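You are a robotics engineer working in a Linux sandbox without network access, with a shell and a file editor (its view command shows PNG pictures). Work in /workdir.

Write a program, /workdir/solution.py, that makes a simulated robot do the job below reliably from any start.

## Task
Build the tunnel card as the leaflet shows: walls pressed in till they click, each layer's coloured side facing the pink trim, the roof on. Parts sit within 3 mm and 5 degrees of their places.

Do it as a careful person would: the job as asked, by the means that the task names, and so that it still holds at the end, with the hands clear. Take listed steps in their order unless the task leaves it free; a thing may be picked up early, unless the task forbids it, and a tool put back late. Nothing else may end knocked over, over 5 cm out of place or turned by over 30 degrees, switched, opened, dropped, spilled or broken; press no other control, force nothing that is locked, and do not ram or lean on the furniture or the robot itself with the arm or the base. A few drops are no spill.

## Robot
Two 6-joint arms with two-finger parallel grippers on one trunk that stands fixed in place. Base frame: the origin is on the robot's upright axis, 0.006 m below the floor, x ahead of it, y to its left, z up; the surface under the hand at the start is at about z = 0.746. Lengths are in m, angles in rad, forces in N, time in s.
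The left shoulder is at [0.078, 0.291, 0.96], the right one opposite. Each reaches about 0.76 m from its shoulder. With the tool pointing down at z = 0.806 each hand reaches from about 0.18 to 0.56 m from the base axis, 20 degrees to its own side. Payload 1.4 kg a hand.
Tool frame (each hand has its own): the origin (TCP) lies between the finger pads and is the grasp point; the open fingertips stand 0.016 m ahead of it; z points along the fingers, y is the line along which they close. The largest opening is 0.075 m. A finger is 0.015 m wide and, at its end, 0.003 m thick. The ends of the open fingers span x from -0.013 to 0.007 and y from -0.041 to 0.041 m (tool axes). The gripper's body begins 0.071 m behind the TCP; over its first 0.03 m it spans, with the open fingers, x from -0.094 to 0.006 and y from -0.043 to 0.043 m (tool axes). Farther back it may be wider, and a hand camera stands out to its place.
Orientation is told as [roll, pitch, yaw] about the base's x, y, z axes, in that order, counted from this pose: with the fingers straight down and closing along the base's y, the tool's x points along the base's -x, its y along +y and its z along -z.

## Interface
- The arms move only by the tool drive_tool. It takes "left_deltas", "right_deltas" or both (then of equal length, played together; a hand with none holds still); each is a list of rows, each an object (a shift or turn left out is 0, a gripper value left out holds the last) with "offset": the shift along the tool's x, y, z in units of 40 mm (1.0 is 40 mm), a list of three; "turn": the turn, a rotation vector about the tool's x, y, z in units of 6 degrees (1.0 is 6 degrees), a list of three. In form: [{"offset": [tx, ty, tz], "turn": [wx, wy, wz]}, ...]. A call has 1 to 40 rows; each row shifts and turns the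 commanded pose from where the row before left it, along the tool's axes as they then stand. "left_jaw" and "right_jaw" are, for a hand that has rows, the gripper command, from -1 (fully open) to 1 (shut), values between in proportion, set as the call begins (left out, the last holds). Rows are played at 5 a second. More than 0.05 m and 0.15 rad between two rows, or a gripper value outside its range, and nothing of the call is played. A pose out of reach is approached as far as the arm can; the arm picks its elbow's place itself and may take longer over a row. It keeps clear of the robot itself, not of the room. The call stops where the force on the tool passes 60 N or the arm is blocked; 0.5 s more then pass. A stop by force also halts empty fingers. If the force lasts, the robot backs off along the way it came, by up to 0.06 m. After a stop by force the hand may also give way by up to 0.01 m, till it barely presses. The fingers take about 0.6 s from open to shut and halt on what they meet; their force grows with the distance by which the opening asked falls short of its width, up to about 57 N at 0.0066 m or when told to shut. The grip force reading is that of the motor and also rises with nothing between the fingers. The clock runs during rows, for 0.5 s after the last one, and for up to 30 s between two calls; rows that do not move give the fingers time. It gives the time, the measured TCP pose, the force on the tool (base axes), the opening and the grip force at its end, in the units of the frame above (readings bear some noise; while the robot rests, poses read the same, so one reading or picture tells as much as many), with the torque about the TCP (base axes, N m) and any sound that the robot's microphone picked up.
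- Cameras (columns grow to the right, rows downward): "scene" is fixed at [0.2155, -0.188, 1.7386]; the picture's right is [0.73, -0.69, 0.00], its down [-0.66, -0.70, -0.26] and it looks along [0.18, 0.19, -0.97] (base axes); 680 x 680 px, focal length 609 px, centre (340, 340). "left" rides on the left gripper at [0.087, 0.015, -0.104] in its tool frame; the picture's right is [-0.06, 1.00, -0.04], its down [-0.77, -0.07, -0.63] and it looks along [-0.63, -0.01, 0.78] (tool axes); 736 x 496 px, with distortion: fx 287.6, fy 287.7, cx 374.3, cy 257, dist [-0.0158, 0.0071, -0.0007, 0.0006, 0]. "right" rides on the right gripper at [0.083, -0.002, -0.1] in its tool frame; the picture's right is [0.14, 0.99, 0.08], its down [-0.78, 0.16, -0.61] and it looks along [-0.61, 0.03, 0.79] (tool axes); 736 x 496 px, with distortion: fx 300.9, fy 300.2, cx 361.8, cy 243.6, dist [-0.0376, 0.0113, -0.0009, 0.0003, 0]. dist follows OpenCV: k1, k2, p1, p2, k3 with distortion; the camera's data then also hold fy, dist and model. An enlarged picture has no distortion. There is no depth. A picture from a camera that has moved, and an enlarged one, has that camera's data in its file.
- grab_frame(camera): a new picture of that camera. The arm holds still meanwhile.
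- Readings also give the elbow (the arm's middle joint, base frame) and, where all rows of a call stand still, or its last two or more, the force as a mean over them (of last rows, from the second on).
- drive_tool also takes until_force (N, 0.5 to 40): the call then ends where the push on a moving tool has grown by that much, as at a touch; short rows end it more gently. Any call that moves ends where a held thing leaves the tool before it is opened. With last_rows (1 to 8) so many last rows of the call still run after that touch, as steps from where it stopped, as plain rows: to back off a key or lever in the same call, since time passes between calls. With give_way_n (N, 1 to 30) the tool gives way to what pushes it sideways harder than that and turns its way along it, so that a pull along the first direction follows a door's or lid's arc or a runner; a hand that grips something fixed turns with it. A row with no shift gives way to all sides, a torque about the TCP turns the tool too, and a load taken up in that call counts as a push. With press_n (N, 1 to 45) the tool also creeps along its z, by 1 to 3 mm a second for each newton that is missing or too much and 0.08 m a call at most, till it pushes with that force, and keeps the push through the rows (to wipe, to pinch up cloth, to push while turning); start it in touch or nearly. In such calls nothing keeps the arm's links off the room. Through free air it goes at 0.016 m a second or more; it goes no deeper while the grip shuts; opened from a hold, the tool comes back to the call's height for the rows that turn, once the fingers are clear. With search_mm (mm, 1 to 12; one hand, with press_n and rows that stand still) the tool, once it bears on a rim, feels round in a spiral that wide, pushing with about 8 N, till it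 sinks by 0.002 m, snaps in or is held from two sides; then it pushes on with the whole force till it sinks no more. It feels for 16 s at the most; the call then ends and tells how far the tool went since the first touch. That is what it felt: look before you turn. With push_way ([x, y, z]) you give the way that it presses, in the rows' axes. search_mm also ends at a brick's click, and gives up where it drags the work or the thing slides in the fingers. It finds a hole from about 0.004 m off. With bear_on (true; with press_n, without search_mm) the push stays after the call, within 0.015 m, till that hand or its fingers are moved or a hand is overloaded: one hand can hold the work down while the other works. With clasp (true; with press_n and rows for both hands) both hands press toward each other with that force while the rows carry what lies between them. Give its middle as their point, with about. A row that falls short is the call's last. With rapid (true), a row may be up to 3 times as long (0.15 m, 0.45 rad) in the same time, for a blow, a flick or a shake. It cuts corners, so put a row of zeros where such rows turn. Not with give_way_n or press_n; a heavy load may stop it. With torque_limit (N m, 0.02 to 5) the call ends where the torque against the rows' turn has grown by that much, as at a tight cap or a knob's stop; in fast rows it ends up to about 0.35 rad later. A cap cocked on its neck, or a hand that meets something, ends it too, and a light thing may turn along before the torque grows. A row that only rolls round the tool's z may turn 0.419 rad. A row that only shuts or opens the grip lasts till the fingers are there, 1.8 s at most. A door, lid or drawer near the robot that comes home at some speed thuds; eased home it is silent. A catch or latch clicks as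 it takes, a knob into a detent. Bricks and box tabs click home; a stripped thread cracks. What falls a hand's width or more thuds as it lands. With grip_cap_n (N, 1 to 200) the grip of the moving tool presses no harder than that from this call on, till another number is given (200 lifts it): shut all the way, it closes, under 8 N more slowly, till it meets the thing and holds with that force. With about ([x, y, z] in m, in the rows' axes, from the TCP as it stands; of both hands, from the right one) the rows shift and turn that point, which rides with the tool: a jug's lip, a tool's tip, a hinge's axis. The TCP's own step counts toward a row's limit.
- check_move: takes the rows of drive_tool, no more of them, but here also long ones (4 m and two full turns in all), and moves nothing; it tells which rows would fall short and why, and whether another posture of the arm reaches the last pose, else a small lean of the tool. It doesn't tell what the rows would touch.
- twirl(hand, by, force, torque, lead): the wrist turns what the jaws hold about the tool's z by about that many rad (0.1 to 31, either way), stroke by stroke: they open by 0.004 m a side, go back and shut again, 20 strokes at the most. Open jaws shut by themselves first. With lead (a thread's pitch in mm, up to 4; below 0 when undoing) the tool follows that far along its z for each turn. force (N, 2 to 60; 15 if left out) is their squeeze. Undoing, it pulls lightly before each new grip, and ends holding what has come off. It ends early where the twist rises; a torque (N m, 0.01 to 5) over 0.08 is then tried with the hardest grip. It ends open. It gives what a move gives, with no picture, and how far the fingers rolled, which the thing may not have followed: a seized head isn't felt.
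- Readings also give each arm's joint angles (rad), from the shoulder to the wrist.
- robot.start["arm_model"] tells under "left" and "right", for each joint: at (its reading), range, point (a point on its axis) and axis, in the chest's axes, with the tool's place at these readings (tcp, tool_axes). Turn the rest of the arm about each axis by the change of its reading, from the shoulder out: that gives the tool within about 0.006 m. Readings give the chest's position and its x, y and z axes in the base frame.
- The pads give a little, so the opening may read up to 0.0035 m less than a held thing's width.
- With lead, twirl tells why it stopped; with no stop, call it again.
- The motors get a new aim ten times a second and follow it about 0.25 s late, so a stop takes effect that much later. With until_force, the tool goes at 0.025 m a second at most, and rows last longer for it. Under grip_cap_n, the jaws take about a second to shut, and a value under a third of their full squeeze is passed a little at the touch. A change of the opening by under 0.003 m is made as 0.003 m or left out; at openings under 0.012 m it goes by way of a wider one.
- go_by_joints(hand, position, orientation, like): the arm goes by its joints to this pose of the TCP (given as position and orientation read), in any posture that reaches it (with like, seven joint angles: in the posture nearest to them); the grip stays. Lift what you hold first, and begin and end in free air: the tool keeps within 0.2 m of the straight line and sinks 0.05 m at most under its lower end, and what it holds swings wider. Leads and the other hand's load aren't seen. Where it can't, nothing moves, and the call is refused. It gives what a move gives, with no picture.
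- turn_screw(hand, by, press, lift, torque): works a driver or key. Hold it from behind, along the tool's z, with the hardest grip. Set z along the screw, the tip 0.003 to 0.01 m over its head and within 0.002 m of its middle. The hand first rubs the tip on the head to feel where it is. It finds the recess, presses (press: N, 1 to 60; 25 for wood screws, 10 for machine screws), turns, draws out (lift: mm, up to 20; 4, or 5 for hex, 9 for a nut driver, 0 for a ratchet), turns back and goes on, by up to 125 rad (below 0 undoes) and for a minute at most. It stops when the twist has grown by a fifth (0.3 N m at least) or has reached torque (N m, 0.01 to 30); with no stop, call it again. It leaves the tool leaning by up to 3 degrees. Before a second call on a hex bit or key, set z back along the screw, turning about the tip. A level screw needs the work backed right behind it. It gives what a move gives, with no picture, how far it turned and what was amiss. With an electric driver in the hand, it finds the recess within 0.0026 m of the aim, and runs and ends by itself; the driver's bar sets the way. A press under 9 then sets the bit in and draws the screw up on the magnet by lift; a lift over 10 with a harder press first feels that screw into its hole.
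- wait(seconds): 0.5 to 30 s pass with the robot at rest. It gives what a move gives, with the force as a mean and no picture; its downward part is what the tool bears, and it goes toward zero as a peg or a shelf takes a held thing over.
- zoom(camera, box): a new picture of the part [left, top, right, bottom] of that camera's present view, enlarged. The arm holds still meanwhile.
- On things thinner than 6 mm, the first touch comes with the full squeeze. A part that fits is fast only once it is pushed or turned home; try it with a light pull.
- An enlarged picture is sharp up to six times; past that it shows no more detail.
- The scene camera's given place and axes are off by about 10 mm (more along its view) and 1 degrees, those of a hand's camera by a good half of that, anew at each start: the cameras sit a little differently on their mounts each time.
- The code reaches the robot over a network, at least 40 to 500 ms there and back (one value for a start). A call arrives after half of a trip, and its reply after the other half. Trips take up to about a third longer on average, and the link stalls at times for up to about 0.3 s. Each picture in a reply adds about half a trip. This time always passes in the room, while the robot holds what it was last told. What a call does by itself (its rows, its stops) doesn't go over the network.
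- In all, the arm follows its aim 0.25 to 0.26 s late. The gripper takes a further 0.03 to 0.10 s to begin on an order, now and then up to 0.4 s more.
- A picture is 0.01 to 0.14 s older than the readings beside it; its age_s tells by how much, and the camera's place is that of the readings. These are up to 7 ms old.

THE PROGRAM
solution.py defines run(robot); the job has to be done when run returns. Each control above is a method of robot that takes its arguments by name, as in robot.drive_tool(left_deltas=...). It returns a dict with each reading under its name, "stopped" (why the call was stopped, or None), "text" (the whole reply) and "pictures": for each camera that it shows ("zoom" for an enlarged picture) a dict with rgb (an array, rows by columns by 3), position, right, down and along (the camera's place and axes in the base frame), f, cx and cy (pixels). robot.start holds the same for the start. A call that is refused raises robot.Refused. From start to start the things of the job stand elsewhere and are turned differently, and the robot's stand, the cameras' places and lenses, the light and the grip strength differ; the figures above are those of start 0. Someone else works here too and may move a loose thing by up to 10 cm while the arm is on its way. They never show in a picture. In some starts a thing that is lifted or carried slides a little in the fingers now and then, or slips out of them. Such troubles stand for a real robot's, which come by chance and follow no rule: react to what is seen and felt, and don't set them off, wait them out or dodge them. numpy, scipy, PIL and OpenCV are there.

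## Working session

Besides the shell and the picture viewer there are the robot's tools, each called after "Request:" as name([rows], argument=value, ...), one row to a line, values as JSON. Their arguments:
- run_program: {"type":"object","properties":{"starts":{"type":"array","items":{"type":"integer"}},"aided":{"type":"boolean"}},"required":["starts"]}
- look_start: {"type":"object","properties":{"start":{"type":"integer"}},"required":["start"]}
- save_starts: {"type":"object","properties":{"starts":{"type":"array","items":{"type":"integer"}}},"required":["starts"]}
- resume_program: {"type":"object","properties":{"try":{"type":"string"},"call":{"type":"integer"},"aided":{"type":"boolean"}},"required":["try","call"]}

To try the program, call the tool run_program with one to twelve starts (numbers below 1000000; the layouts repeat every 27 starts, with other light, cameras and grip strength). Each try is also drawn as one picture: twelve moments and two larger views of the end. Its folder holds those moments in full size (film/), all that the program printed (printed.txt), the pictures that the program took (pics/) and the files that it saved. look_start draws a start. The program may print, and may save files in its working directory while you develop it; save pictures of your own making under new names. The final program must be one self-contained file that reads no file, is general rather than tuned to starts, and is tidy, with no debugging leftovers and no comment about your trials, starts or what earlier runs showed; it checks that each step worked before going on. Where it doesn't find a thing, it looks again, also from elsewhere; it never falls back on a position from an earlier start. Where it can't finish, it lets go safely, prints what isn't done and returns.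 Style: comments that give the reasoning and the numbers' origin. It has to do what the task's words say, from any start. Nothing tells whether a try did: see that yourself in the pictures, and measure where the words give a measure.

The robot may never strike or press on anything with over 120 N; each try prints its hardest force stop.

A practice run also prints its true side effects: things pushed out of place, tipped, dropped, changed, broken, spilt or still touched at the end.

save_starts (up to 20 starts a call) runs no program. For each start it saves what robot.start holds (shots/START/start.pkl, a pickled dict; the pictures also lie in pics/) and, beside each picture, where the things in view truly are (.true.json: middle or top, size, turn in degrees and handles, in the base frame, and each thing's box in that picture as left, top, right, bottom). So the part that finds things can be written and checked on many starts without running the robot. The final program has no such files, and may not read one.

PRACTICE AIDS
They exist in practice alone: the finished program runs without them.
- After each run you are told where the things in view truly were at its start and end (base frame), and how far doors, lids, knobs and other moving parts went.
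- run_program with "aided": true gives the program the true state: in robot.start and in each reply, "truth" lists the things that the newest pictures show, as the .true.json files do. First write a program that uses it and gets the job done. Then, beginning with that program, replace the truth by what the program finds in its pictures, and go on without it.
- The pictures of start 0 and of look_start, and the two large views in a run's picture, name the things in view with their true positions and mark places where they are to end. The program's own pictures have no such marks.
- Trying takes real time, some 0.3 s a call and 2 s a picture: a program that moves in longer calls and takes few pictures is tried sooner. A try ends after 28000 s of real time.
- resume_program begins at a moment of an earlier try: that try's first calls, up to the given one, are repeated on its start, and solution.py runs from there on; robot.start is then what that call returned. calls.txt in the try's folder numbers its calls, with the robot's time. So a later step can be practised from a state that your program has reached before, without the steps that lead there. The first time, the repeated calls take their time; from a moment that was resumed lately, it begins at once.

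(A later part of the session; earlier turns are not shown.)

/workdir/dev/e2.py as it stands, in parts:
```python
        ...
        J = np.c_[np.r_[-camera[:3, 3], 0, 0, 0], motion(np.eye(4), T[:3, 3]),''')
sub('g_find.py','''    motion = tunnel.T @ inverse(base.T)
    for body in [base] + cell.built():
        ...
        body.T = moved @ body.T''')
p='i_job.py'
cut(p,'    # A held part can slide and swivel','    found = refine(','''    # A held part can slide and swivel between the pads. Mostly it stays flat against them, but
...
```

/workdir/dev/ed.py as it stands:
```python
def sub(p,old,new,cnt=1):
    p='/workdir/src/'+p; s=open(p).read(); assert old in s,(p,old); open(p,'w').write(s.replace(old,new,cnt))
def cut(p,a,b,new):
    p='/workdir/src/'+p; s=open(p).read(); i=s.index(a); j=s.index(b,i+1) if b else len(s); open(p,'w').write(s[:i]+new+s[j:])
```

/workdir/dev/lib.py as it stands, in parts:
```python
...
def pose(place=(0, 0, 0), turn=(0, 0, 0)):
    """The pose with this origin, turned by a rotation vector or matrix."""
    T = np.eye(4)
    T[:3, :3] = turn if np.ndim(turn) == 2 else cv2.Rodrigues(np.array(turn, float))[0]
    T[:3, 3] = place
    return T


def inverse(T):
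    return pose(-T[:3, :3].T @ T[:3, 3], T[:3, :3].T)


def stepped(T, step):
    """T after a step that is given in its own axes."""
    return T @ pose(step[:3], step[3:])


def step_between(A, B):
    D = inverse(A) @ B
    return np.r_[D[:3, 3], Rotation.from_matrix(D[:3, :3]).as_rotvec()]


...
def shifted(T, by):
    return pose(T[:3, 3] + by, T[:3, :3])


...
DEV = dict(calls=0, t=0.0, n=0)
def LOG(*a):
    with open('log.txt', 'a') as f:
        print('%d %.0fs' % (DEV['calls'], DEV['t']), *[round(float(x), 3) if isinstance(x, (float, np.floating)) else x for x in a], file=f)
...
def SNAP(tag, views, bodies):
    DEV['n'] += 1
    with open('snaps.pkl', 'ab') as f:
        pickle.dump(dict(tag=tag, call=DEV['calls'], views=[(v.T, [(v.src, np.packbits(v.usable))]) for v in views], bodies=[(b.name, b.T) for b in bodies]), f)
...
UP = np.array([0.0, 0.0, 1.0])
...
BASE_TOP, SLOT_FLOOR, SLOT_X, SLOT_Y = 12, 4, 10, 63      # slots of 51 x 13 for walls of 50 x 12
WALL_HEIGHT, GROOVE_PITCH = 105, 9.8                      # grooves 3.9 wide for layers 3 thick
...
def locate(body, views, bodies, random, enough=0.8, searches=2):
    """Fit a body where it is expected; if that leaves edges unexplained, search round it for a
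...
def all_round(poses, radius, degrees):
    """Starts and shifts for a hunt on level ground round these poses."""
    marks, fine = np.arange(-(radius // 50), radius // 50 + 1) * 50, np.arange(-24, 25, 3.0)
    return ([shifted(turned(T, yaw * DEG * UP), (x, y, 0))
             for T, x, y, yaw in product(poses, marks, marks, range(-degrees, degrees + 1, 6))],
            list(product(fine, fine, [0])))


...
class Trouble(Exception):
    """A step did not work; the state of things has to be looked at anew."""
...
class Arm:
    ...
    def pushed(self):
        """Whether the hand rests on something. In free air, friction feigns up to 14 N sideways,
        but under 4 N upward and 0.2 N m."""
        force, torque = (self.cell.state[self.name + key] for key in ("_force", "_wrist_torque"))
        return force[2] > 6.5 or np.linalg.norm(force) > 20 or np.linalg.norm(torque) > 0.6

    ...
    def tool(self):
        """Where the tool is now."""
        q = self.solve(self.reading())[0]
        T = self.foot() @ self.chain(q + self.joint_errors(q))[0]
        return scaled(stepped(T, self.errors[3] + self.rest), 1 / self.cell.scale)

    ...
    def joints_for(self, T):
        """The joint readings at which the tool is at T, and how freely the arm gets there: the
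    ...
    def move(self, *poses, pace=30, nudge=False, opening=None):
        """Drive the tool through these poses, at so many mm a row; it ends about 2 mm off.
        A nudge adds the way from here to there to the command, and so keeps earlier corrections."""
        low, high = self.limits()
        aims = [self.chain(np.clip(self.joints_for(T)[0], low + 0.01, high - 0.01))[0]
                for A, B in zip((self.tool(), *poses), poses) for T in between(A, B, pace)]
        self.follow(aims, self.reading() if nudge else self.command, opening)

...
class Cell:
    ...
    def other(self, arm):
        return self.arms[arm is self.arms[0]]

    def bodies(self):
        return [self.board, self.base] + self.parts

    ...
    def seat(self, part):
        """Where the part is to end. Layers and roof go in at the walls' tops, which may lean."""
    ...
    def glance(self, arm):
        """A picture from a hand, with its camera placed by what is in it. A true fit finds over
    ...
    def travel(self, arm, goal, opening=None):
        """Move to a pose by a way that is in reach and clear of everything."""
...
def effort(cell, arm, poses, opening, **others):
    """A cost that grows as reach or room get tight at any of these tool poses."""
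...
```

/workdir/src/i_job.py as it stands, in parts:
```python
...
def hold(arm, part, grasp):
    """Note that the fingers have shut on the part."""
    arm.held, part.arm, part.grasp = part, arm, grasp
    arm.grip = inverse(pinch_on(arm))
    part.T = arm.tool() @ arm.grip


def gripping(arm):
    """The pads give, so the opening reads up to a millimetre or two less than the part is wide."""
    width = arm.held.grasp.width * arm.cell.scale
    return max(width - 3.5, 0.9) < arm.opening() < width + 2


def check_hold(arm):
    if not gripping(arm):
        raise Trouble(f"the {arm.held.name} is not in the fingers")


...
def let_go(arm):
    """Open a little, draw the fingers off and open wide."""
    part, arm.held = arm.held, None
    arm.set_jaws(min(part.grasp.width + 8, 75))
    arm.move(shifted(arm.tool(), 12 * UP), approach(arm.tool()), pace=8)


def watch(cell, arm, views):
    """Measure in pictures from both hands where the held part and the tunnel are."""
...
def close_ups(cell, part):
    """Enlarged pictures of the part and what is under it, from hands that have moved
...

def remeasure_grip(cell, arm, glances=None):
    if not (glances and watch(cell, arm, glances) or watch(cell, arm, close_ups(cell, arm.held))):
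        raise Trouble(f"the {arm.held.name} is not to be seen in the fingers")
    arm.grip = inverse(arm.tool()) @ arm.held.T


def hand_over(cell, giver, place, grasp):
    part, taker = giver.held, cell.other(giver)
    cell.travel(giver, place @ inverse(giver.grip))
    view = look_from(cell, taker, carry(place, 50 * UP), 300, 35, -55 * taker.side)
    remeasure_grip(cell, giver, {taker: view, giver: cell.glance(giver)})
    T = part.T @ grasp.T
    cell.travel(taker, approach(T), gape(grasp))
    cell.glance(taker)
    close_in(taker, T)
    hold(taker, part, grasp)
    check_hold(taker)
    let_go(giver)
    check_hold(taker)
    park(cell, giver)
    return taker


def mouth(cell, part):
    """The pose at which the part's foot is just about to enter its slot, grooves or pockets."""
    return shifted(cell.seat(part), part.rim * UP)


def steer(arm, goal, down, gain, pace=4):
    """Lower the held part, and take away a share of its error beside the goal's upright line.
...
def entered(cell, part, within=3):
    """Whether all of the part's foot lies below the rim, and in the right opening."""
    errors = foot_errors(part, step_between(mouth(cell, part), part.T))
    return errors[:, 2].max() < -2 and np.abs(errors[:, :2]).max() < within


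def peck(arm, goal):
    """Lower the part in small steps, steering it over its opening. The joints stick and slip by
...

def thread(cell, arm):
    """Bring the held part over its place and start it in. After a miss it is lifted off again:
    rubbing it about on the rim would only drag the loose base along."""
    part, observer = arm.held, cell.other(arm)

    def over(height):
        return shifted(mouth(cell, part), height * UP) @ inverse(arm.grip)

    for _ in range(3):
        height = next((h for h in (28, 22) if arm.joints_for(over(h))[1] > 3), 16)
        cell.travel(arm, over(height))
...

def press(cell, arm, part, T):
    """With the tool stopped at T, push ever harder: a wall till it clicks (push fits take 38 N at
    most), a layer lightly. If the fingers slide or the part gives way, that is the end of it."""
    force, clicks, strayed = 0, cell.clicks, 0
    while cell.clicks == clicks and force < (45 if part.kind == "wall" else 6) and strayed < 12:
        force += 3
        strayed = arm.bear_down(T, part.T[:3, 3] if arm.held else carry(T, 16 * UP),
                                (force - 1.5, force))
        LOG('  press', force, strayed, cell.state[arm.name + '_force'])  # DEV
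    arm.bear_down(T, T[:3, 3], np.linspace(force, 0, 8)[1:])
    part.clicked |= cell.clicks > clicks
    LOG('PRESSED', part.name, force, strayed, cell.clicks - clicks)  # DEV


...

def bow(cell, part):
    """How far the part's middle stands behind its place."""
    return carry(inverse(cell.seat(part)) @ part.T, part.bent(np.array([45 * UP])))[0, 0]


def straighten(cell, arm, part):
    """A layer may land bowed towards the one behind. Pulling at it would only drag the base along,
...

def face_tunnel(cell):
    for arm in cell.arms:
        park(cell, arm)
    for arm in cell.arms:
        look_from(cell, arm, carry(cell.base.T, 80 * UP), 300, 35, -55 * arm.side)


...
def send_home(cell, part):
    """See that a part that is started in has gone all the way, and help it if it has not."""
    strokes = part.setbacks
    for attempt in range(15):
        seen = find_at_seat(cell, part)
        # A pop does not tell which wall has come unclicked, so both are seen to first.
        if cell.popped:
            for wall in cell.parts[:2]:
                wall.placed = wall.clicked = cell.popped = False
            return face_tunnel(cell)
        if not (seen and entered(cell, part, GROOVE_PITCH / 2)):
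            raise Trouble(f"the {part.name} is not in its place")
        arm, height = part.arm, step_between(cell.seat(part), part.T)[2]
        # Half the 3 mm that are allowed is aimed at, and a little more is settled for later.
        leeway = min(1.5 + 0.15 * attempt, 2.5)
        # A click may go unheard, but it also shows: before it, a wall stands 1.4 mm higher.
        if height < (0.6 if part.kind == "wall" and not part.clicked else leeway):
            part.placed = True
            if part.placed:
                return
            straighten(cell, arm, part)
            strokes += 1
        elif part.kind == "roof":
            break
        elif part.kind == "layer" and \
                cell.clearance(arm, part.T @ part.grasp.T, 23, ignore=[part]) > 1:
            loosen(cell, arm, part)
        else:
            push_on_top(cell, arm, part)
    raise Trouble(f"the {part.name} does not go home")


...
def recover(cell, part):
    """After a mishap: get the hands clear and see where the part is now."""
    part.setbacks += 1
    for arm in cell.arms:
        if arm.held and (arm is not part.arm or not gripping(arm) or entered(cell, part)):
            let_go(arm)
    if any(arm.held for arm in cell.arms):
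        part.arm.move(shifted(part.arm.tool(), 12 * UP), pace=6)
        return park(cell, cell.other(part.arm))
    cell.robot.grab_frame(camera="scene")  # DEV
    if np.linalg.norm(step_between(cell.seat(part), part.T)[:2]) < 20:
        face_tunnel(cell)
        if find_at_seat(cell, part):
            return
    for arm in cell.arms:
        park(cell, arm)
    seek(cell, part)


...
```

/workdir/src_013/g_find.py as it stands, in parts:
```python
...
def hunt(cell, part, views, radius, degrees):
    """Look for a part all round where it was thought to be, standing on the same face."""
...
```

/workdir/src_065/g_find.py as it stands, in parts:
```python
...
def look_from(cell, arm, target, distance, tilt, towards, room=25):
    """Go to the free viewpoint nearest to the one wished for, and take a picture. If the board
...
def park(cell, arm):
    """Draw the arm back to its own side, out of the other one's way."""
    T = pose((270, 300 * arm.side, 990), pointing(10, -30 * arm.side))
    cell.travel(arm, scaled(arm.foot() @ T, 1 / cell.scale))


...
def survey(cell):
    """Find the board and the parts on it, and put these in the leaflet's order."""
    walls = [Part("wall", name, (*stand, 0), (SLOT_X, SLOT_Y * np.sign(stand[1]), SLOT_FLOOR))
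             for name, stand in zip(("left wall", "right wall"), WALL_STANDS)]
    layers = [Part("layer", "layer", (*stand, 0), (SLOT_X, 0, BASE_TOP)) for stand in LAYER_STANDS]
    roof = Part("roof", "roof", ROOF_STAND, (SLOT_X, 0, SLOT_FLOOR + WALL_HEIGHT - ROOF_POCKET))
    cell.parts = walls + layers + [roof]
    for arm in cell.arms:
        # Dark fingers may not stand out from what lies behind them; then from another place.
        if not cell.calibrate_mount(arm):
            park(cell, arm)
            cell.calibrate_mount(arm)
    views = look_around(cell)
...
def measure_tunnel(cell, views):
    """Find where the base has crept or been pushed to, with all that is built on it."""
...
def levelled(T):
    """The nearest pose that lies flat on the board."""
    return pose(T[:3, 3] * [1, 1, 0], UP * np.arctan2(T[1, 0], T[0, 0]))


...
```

```bash
cd /workdir && cp -r src src_070 && cd dev && cat ed.py && cat > e.py <<'EOF'
from ed import *
cut('i_job.py','def remeasure_grip(','def hand_over(','''def remeasure_grip(cell, arm, glances=None):
    if not (glances and watch(cell, arm, glances)):
        # The near camera sees little but the tunnel, so the far one tells first if that has crept.
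        measure_tunnel(cell, [cell.glance(cell.other(arm))])
        if not watch(cell, arm, close_ups(cell, arm.held)):
            raise Trouble(f"the {arm.held.name} is not to be seen in the fingers")
    arm.grip = inverse(arm.tool()) @ arm.held.T


''')
cut('i_job.py','def thread(','def press(','''def bring_over(cell, arm):
    """Carry the held part over its place, and set the other hand up to watch."""
    part, observer = arm.held, cell.other(arm)
    for _ in range(3):
        ways = [shifted(mouth(cell, part), height * UP) @ inverse(arm.grip) for height in (28, 22, 16)]
        cell.travel(arm, next((T for T in ways if arm.joints_for(T)[1] > 3), ways[-1]))
        check_hold(arm)
        target = mouth(cell, part)[:3, 3] * [1, 1, 0.8] + 15 * UP
        view = look_from(cell, observer, target, 280, 35, 55 * arm.side)
        remeasure_grip(cell, arm, {observer: view, arm: cell.glance(arm)})
        if np.linalg.norm(step_between(mouth(cell, part), part.T)[:2]) < 15:
            return
        park(cell, observer)
    raise Trouble("the base does not stay where it is")


def thread(cell, arm):
    """Start the held part in. After a miss it is lifted off again: rubbing it about on the rim
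    would only drag the loose base along."""
    part = arm.held
    for attempt in range(12):
        arm.move(shifted(mouth(cell, part), 7 * UP) @ inverse(arm.grip), pace=5, nudge=True)
        remeasure_grip(cell, arm)
        # If the pictures mislead by a few tenths, aiming a little beside the mark makes up for it.
        scatter = cell.random.normal(size=6) * min(attempt, 6) * [0.08, 0.08, 0, 0, 0, 0.001]
        peck(arm, stepped(mouth(cell, part), scatter))
        if entered(cell, part) and watch(cell, arm, close_ups(cell, part)) and entered(cell, part):
            LOG('IN', part.name, attempt)  # DEV
            return
        arm.move(shifted(arm.tool(), 8 * UP), pace=5, nudge=True)
    raise Trouble(f"the {part.name} did not go in")


def slide_down(cell, arm):
    """Guide a layer down its grooves for as far as the hand has room: dropped from the top, it
    can land bowed or knock a wall loose. The layers' left edges are the rougher ones, so they
    are run down the right wall. Where one catches all the same, it is raised and lined up anew."""
    part = arm.held
    height = next((h for h in range(20, 50, 3) if 6 > effort(
        cell, arm, [shifted(cell.seat(part), h * UP) @ inverse(arm.grip)], 11, ignore=[part])), 52)
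    for attempt in range(8):
        hold(arm, part, part.grasp)
        goal = cell.seat(part) @ pose((0, DEV.get('bias', -0.5), height))
        off, lag = steer(arm, goal, 0, 0.7), -2 * bool(attempt)
        trace = []  # DEV
        while lag < 3.5 and not arm.pushed():
            if off[2] < 2:
                LOG('SLID', part.name, attempt, height, *trace)  # DEV
                return
            before, off = off, steer(arm, goal, 3, 0.4)
            lag = 0.8 * lag + off[2] - before[2] + 3
            trace.append('%.0f:%.1f,%.1f,%.1f' % (off[2] + height, off[0], off[1], lag))  # DEV
            if abs(off[0]) > max(2.3, abs(before[0])):
                break
        LOG('CAUGHT', part.name, attempt, cell.state[arm.name + '_force'], *trace)  # DEV
        if steer(arm, goal, -lag - 8, 0)[2] + height > part.rim - 5:
            arm.move(shifted(arm.tool(), 6 * UP), pace=5, nudge=True)
            thread(cell, arm)
        else:
            remeasure_grip(cell, arm)


''')
sub('i_job.py','''        thread(cell, arm)
        if part.kind == "layer":
            slide_down''','''        bring_over(cell, arm)
        thread(cell, arm)
        if part.kind == "layer":
            slide_down''')
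sub('g_find.py','(SLOT_X, 0, BASE_TOP)) for stand','(SLOT_X, -0.3, BASE_TOP)) for stand')
sub('g_find.py','''    if locate(tunnel, views, bodies, cell.random, 0.72) < 0.5 \\
            and hunt(tunnel, views, bodies, *all_round([levelled(base.T)], 100, 30)) < 0.5:
        SNAP('no tunnel', views, cell.bodies())  # DEV
        raise Trouble("the base is not to be seen")
''','''    if locate(tunnel, views, bodies, cell.random, 0.72) < 0.5:
        SNAP('no tunnel', views, cell.bodies())  # DEV
        # In close-ups one wall would pass for the other, so only whole pictures are searched.
        if not any(view.sure for view in views):
            return
        if hunt(tunnel, views, bodies, *all_round([levelled(base.T)], 100, 30)) < 0.5:
            raise Trouble("the base is not to be seen")
''')
EOF
python3 e.py && cat xm.py > x1.py && cat >> x1.py <<'EOF'
def trial(cell):
    part = cell.parts[4]; arm = part.arm; arm.held = part; part.place[1, 3] = -0.3
    for bias in (-0.5, -0.5, -0.5, -1, -1, -1):
        DEV['bias'] = bias
        slide_down(cell, arm)
        goal = cell.seat(part); off = step_between(goal, part.T)
        while off[2] < 102: off = steer(arm, goal, -8, 0.5)
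        thread(cell, arm)
EOF
OMP_NUM_THREADS=1 python3 resume.py 070_120 256 x1.py
```

```text
def sub(p,old,new,cnt=1):
    p='/workdir/src/'+p; s=open(p).read(); assert old in s,(p,old); open(p,'w').write(s.replace(old,new,cnt))
def cut(p,a,b,new):
    p='/workdir/src/'+p; s=open(p).read(); i=s.index(a); j=s.index(b,i+1) if b else len(s); open(p,'w').write(s[:i]+new+s[j:])
```

Request:
resume_program(try="runs/070_start120", call=256, aided=true)

```text
start 120: the program ran to its end; ended at 834 s after 360 calls; force stops 0; side effects: tunnel tree is still touched; picture: runs/073_start120/film.png
truly, at the start (base frame, m): orange sky layer middle [0.361, -0.2, 0.791], turned -96.0 degrees; purple hill layer middle [0.561, 0.148, 0.784], turned -96.0 degrees; teal tree layer middle [0.393, 0.165, 0.786], turned -96.0 degrees; pink tulip layer middle [0.444, -0.208, 0.79], turned -96.0 degrees; cream window layer middle [0.473, 0.157, 0.792], turned -95.0 degrees; tunnel card roof middle [0.537, -0.25, 0.761], turned 73.0 degrees; white grooved wall middle [0.506, 0.274, 0.798], turned 84.0 degrees; white grooved wall middle [0.373, -0.322, 0.798], turned 83.0 degrees; tunnel card base middle [0.459, -0.026, 0.754], turned -96.0 degrees; blue project board middle [0.457, -0.025, 0.753], turned -96.0 degrees
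truly, at the end (base frame, m): orange sky layer middle [0.489, -0.045, 0.802], turned -99.0 degrees; purple hill layer middle [0.48, -0.044, 0.795], turned -99.0 degrees; teal tree layer middle [0.47, -0.043, 0.885], turned -99.0 degrees; pink tulip layer middle [0.444, -0.208, 0.79], turned -96.0 degrees; cream window layer middle [0.473, 0.157, 0.792], turned -95.0 degrees; tunnel card roof middle [0.537, -0.25, 0.761], turned 73.0 degrees; white grooved wall middle [0.48, 0.017, 0.802], turned 81.0 degrees; white grooved wall middle [0.461, -0.103, 0.802], turned 81.0 degrees; tunnel card base middle [0.463, -0.042, 0.754], turned -99.0 degrees; blue project board middle [0.457, -0.025, 0.753], turned -96.0 degrees; tunnel card leaflet middle [0.74, -0.075, 0.873], turned -96.0 degrees
```

```bash
cd /workdir && grep -v -E "locate|hunt|peck|glance" runs/073_start120/log.txt | sed -E 's/ +/ /g' | cut -c1-420
```

```text
270 416s CAUGHT teal layer 0 [0.3, -1.7, 5.1] 89:-0.2,0.5,1.5 84:-0.8,-0.1,-1.2 82:-0.5,-0.5,0.4 80:-0.3,-0.1,0.9 77:0.5,-0.7,1.7 74:-0.1,-0.8,1.1 70:0.5,0.6,0.0 67:-0.3,-0.2,-0.7 64:-0.0,0.4,-0.6 61:-0.0,-0.1,0.3 60:0.8,1.0,1.4 59:2.0,2.6,3.1 58:2.8,2.6,4.8
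274 417s by parts [0.57 0.57 0.57 0.57 0.57 0.57 0.58 0.58]
274 417s watch teal layer 0.849 [ 2.72 1.05 -37.5 -0.01 0.92 -0.39] slid [ 5.51 -0.45 -1.33 0.14 -0.02 -0.94] base [ 0.06 -2.6 -0.05] bend 5.36
278 432s CAUGHT teal layer 1 [3.4, 0.1, 5.6] 58:0.1,1.8,-0.1 57:1.9,2.0,2.1 56:4.0,2.3,3.7
282 434s by parts [0.5 0.5 0.6 0.6 0.61 0.61 0.61 0.61]
282 434s watch teal layer 0.749 [ 3.8 -0.27 -37.48 -0.38 0.64 -0.38] slid [ 6.6 -1.62 -0.9 -0.29 0.13 -1.43] base [ 3.57 -7.69 -0.95] bend 11.697
285 450s CAUGHT teal layer 2 [4.6, -0.3, 4.7] 60:0.8,0.7,0.7 59:4.3,2.2,2.9
289 452s watch teal layer 0.87 [ 2.34 0.66 -32.36 -0.26 -0.49 -0.19] slid [ 3.92 0.76 1.17 0.14 -0.21 -0.93] base [ 3.69 -6.93 -1.58] bend 2.417
291 457s CAUGHT teal layer 3 [5.2, 1.4, 2.5] 65:2.7,1.4,-0.1
295 458s by parts [0.63 0.63 0.63 0.63 0.63 0.63 0.63 0.63]
295 458s by parts [0.48 0.49 0.53 0.54 0.55 0.6 0.6 0.6 ]
295 458s watch teal layer 0.868 [ 0.2 1.11 -24.97 0.2 -0.57 -0.09] slid [1.67 0.62 0.34 0.2 0.08 0.01] base [ 3.41 -6.21 -1.53] bend 1.121
298 478s CAUGHT teal layer 4 [2.4, 0.1, 5.0] 74:0.5,1.9,0.6 73:2.3,2.9,2.8
302 479s watch teal layer 0.891 [ 0.12 1.13 -19.93 -0.37 0.67 0.61] slid [ 2.36 0.28 0.32 -0.11 -0.15 -0.65] base [ 2.47 -8.56 -3.12] bend 1.095
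305 484s CAUGHT teal layer 5 [4.3, 0.1, 3.5] 77:1.4,2.7,0.6 76:3.1,2.6,2.4
309 486s watch teal layer 0.903 [ 0.27 0.89 -14.03 -0.13 -0.09 0.17] slid [ 3.24 -0.2 -0.04 -0.1 -0.18 -0.18] base [ 5.55 -10.29 -3.3 ] bend 1.879
312 491s CAUGHT teal layer 6 [2.5, 0.6, 3.6] 83:-0.1,0.3,0.1 82:2.7,2.1,1.9
316 493s watch teal layer 0.9 [ 0.34 0.61 -9.91 -0.16 0.03 0.09] slid [0.53 0.05 0.2 0.01 0. 0.55] base [ 5.29 -11.22 -2.83] bend 0.751
337 518s SLID teal layer 7 29 85:0.2,-0.2,0.7 84:0.8,-0.5,1.9 81:0.3,-0.4,1.3 78:0.2,-0.2,1.1 75:-0.2,0.4,1.3 70:-1.1,-0.2,-0.6 68:-0.3,0.3,0.4 66:-0.3,1.1,0.6 63:-0.1,1.0,0.5 59:-0.5,0.7,-0.3 57:0.3,0.3,1.3 54:-0.6,1.0,0.5 52:-0.2,0.7,1.0 48:0.1,0.7,-0.2 45:0.2,-0.7,0.4 42:-0.1,-0.3,0.1 39:-0.5,0.6,-0.2 35:-0.0,0.2,-1.1 33:0.7,-0.9,0.5 30:0.7,-0.6,0.1
351 534s watch teal layer 0.876 [ 0.23 -0.03 10.04 0.02 0.08 -0.22] slid [ 0.2 -0.3 -0.1 0.03 0.06 -0.07] base [ 5.4 -11.4 -2.93] bend 2.442
363 547s watch teal layer 0.897 [-0.42 0.15 -7.97 0.03 0.04 0.27] slid [ 0.26 0.41 -0.01 0.02 -0.07 0.14] base [ 5.31 -11.4 -2.84] bend 0.185
363 547s IN teal layer 0
384 572s SLID teal layer 0 32 87:-0.9,0.3,0.7 84:-0.3,0.4,0.8 81:0.0,0.4,0.7 77:-0.5,0.4,-0.3 74:0.2,-0.0,-0.1 72:0.2,0.6,0.6 70:0.3,0.1,1.3 67:0.1,0.6,1.4 63:0.5,0.1,0.2 61:0.4,0.3,1.1 57:0.1,0.4,0.1 55:0.1,0.1,1.0 52:-0.2,0.5,0.7 49:0.2,0.1,0.4 46:-0.0,0.0,0.3 42:-0.5,-0.3,-1.2 39:-0.3,0.4,-0.2 37:-0.7,0.2,0.7 34:-0.6,0.5,0.4 32:-0.1,-0.1,1.2
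398 588s watch teal layer 0.919 [-0.21 -0.01 8.04 -0.07 0.26 0.21] slid [-0.2 -0.34 -0.05 -0.02 0.02 0.12] base [ 5.39 -12.7 -3.04] bend 0.371
412 602s watch teal layer 0.922 [ 0.83 -0.86 6.75 -0.07 -0.17 -0.25] slid [-0.22 0.27 0.12 -0.05 -0.03 0.17] base [ 5.64 -11.97 -2.81] bend 0.549
425 616s watch teal layer 0.912 [ 0.36 0.61 -5.31 0.19 -0.35 0.03] slid [ 0.43 0.03 -0.05 0.05 -0.01 -0.01] base [ 5.51 -11.97 -2.72] bend 0.166
425 616s IN teal layer 1
447 642s SLID teal layer 0 32 90:-0.1,-0.1,-0.1 87:0.1,-0.8,0.1 84:0.1,-0.9,-0.6 81:-0.4,-0.1,-0.3 78:-0.4,-0.4,0.1 75:-0.4,-0.1,0.1 72:-0.0,0.3,0.2 69:0.5,-0.5,0.4 66:0.4,-0.6,-0.4 63:0.1,-0.2,-0.2 60:-0.0,-0.4,-0.1 58:0.3,0.3,0.6 53:-0.3,-0.3,-0.6 51:-0.2,0.1,-0.1 48:0.0,0.5,0.2 45:0.9,0.1,0.1 42:0.2,-0.1,0.3 39:-0.4,-0.4,-0.2 36:-0.2,-0.1,-0.4 34:0.2,0.2,1.2 30:-0.2,0.3,-0.3
461 658s watch teal layer 0.934 [-2.33 -0.29 9.63 -0.17 0.47 0.06] slid [ 0.08 -0.2 -0.11 -0.02 -0.01 0.05] base [ 5.57 -12.04 -2.74] bend 0.223
470 668s watch teal layer 0.891 [-0.3 0.01 -6.57 0.12 -0.03 0.1 ] slid [-0.13 0.18 0.12 -0.02 0.02 0.06] base [ 5.56 -12.03 -2.74] bend 0.143
470 668s IN teal layer 0
491 692s SLID teal layer 0 32 89:1.0,0.7,1.1 85:0.6,1.2,0.2 82:0.3,1.0,-0.2 80:0.4,0.7,0.5 78:0.4,1.1,1.5 75:0.3,0.5,1.7 73:0.1,1.1,2.1 69:-0.3,1.1,0.8 66:-0.2,-0.0,0.7 64:-0.4,0.4,1.0 60:-0.2,-0.0,0.0 57:0.2,-0.2,0.5 55:0.3,-0.2,0.7 51:-0.1,0.0,0.4 47:0.0,-0.3,-0.7 44:-0.0,0.2,-0.5 42:0.1,-0.3,0.3 39:-0.0,-0.6,-0.3 37:-0.3,-0.6,0.8 32:-0.5,-0.2,-0.6
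505 709s watch teal layer 0.906 [-0.22 0.88 10.98 -0.09 0.04 0.4 ] slid [-0.25 -0.12 0.12 -0.03 -0.02 0.14] base [ 5.69 -14.45 -3.08] bend 0.322
519 724s watch teal layer 0.905 [ 0.39 0.57 -7.64 0.08 -0.15 0.1 ] slid [ 0.39 0.08 -0.11 0. 0.04 0.21] base [ 5.59 -14.47 -2.99] bend 0.476
519 724s IN teal layer 0
540 748s SLID teal layer 0 32 87:0.5,0.1,1.1 84:0.8,0.1,1.7 81:0.3,0.2,0.6 78:0.6,-0.4,0.5 74:0.4,0.2,0.1 71:0.5,0.6,-0.7 68:-0.4,0.3,-0.5 66:-0.4,0.7,0.8 63:-0.5,0.6,0.9 60:-0.4,0.4,0.5 57:0.2,0.5,0.3 53:-0.2,0.5,-0.1 52:-0.5,0.8,1.4 49:-0.6,1.4,1.6 46:-0.6,0.8,1.1 42:-0.3,0.5,0.0 40:0.2,-0.1,1.0 37:0.0,0.0,0.6 34:0.5,0.8,0.6 31:0.5,0.9,0.3
554 764s watch teal layer 0.91 [ 0.11 0.15 7.19 -0.16 0.1 0.22] slid [-0.26 -0.02 -0.01 0.07 -0. 0.1 ] base [ 5.71 -15.59 -3.2 ] bend 0.24
569 780s watch teal layer 0.894 [ 0.04 0.27 -5.83 0.13 -0.22 0.26] slid [ 0.21 0.08 -0.02 -0.01 0.01 0. ] base [ 5.6 -15.57 -3.12] bend 0.252
569 780s IN teal layer 0
589 804s SLID teal layer 0 32 89:0.3,1.0,0.2 86:0.1,0.3,0.3 83:0.0,0.3,0.7 80:-0.1,0.7,0.2 77:-0.1,0.3,0.1 74:0.7,0.1,-0.0 71:0.8,0.2,-0.1 67:0.7,0.2,-0.4 64:-0.0,0.3,-0.4 62:0.2,-0.2,0.1 60:-0.4,0.3,0.9 56:0.2,-0.3,-0.1 53:-0.1,-0.1,0.4 49:-0.2,-0.8,-0.9 47:-0.5,-0.4,-0.0 43:-0.5,-0.7,-0.3 40:-0.9,-0.2,-1.1 37:-1.0,-0.0,-0.5 34:-0.9,0.6,-0.7
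602 818s watch teal layer 0.876 [-0.88 -0.24 5.37 0.01 -0.06 0.18] slid [ 0.38 0.05 -0.08 0.05 -0.01 0.14] base [ 5.61 -16.04 -3.15] bend 1.538
616 834s watch teal layer 0.912 [-0.24 -0.05 -6.63 0.04 -0.02 -0.19] slid [ 0.16 -0.11 0.04 -0.05 -0.01 0.06] base [ 5.59 -16.11 -3.16] bend 0.314
616 834s IN teal layer 0
```

```bash
cd /workdir/dev && cat > e.py <<'EOF'
from ed import *
cut('i_job.py','def slide_down(','def press(','''def lower(arm, goal):
    """Line the held layer up and lower it to the goal. Tells whether it got there: where it
    catches, the tool lags behind its steps or skids aside as the card begins to bow."""
    off = step_between(goal, arm.held.T)
    for _ in range(4):
        if abs(off[0]) > 0.8 or off[1] > 0.4:
            off = steer(arm, goal, 0, 0.7)
    lag = -1        # the joints' friction swallows some of the first step
    DEV['trace'] = []  # DEV
    while off[2] > 2:
        before, off = off, steer(arm, goal, 3, 0.4)
        lag = 0.8 * lag + off[2] - before[2] + 3
        DEV['trace'].append('%.0f:%.1f,%.1f,%.1f' % (off[2] + goal[2, 3] - 12, off[0], off[1], lag))  # DEV
        if lag > 3.5 or arm.pushed() or abs(off[0]) > max(2.3, abs(before[0])):
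            return False
    return True


def slide_down(cell, arm):
    """Guide a layer down its grooves for as far as the hand has room: dropped from the top, it
    can land bowed or knock a wall loose. The layers' left edges are the rougher ones, so they
    are run down the right wall. Where one catches all the same, it is raised and lined up anew."""
    part = arm.held
    height = next((h for h in range(20, 50, 3) if 6 > effort(
        cell, arm, [shifted(cell.seat(part), h * UP) @ inverse(arm.grip)], 11, ignore=[part])), 52)
    for attempt in range(8):
        hold(arm, part, part.grasp)
        goal = cell.seat(part) @ pose((0, -0.6, height))
        if lower(arm, goal):
            LOG('SLID', part.name, attempt, height, *DEV['trace'])  # DEV
            return
        LOG('CAUGHT', part.name, attempt, cell.state[arm.name + '_force'], *DEV['trace'])  # DEV
        # The first 10 mm or so only take the strain out of the arm.
        for gain in (0, 0.2, 0.4):
            steer(arm, goal, -5.5, gain)
        if entered(cell, part, GROOVE_PITCH):
            remeasure_grip(cell, arm)
        if not entered(cell, part, GROOVE_PITCH / 2):
            steer(arm, goal, -5.5, 0)
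            thread(cell, arm)


''')
cut('i_job.py','def bow(','def face_tunnel(','')
sub('i_job.py','''    strokes = part.setbacks
''','')
sub('i_job.py','''            if part.placed:
                return
            straighten(cell, arm, part)
            strokes += 1
        elif part.kind == "roof":
            break
        elif part''','''            return
        if part.kind == "roof":
            break
        if part''')
sub('i_job.py','''        if arm.held and (arm is not part.arm or not gripping(arm) or entered(cell, part)):
            let_go(arm)
    if any(arm.held for arm in cell.arms):
        part.arm.move(shifted(part.arm.tool(), 12 * UP), pace=6)
        return park(cell, cell.other(part.arm))
    cell.robot.grab_frame(camera="scene")  # DEV
    if np.linalg.norm(step_between(cell.seat(part), part.T)[:2]) < 20:
''','''        if arm.held and (arm is not part.arm or not gripping(arm) or entered(cell, part)):
            let_go(arm)
    off = step_between(mouth(cell, part), part.T)
    over_seat = np.linalg.norm(off[:2]) < 20
    if any(arm.held for arm in cell.arms):
        part.arm.move(shifted(part.arm.tool(), (14 + over_seat * max(-off[2], 0)) * UP), pace=5)
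        return park(cell, cell.other(part.arm))
    cell.robot.grab_frame(camera="scene")  # DEV
    if over_seat:
''')
EOF
python3 e.py && cd .. && python3 build.py dev; cat dev/sum.py dev/bw.py dev/fin.py
```

```text
# sum.py 018 : one block per start
import sys,glob,re
for d in sorted(glob.glob('/workdir/runs/%s*'%(sys.argv[1].replace('_','_start'))),key=lambda d:int(d.split('start')[1])):
    out=[]
    try: L=open(d+'/log.txt').read().split('\n')
    except FileNotFoundError: continue
    for l in L:
        w=l.replace('[',' ').replace(']',' ').split()
        if len(w)<4: continue
        n=w[3][:3]
        if w[2]=='IN': out.append(n+':'+w[-1])
        elif w[2]=='CAUGHT': out.append('c'+w[-1].split(':')[0])
        elif w[2]=='SLID': out.append('s'+w[6])
        elif w[2]=='TROUBLE': out.append('!%s<%s>'%(w[0],' '.join(w[4:11])))
        elif w[2]=='wide': out.append('wide%s(%s)'%(w[0],w[4]))
        elif w[2]=='watch':
            i=w.index('slid'); v=[float(x) for x in w[i+1:i+7]]; f=float(w[i-7])
            if sum(x*x for x in v[:3])>7 or max(map(abs,v[3:]))>1.5 or f<.66: out.append('w%s(%.2f %s)'%(w[0],f,' '.join('%.0f'%x for x in v)))
        elif w[2]=='PLACED':
            i=w.index('base'); f=float(w[i-7]); v=[float(x) for x in w[i-6:i]]
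            if f<.66 or max(map(abs,v))>1.2: out.append('p%s(%.2f %s)'%(w[0],f,' '.join('%.1f'%x for x in v)))
        elif w[2]=='PRESSED': out.append('P%s/%.0f/%s'%(w[-3],float(w[-2]),w[-1]))
        elif w[2]=='LOOSEN': out.append('loosen')
        elif w[2]=='Traceback': out.append('EXC'+w[0])
        elif 'thud' in l: out.append('thud'+w[0])
    print(d.split('start')[1],*out)
# bw.py RUN.. : teal's bow in the later snapshots
from snap import *
from lib import *
rnd=np.random.default_rng(0)
for r in sys.argv[1:]:
  for run in sorted(glob.glob('/workdir/runs/%s*'%r.replace('_','_start'))):
    S=records(run+'/snaps.pkl'); out=[]
    for tag in ('placed teal','placed pink','placed cream','placed roof'):
        ss=[s for s in S if s['tag'].startswith(tag)]
        if not ss: continue
        views,bodies=restore(run,ss[-1]); B={b.name:b for b in bodies}; part=B['teal layer']
        seat=B['base'].T@pose((SLOT_X,0,BASE_TOP)); res=[]
        for b0 in (0,2,4):
            part.expect(seat,(0.5,0.7,0.5),0.4,bends=slotted); part.bend[0]=b0/1.2
            res.append((fit(views,bodies,[part],[part],NARROW)[part],part.T,part.bend))
        f,part.T,part.bend=best(res)
        p=carry(inverse(seat)@part.T,part.bent(np.array([(0,0,45.),(0,0,90.)])))[:,0]
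        out.append('%s %.2f mid%5.1f top%5.1f'%(tag[7:10],f,*p))
    print(run[-12:],'W%d'%open(run+'/log.txt').read().count('WEDGE'),' | '.join(out),flush=True)
# fin.py RUN : final truth of each part in the base's axes
from snap import *
for run in sorted(glob.glob('/workdir/runs/%s*'%sys.argv[1].replace('_','_start'))):
    last={}
    for n,name,k,o in records(run+'/calls.pkl'):
        t=o.get('truth',[]); t=t['things'] if isinstance(t,dict) else t
        for x in t: last[x['name']]=x
    sc=records(run+'/states.pkl')[-1][1]['scale']
    b=last['tunnel card base']; a=np.radians(b['yaw']+90); a=(a+np.pi/2)%np.pi-np.pi/2; R=np.array([[np.cos(a),np.sin(a)],[-np.sin(a),np.cos(a)]])
    out=[]
    for i,w in enumerate(('orange','purple','teal','pink','cream','roof')):
        x=[v for k,v in last.items() if w in k][0]; d=(np.array(x['centre'])-b['centre'])*1000
        p=R@d[:2]-[(8+9.8*(2-i)*(i<5))*sc,0]
        out.append('%s %.1f %.1f %.0f %d/%d'%(w[:3],*p,d[2],(x['yaw']-b['yaw']+90)%180-90,x['tilt']))
    print(run[-3:],' | '.join(out))
```

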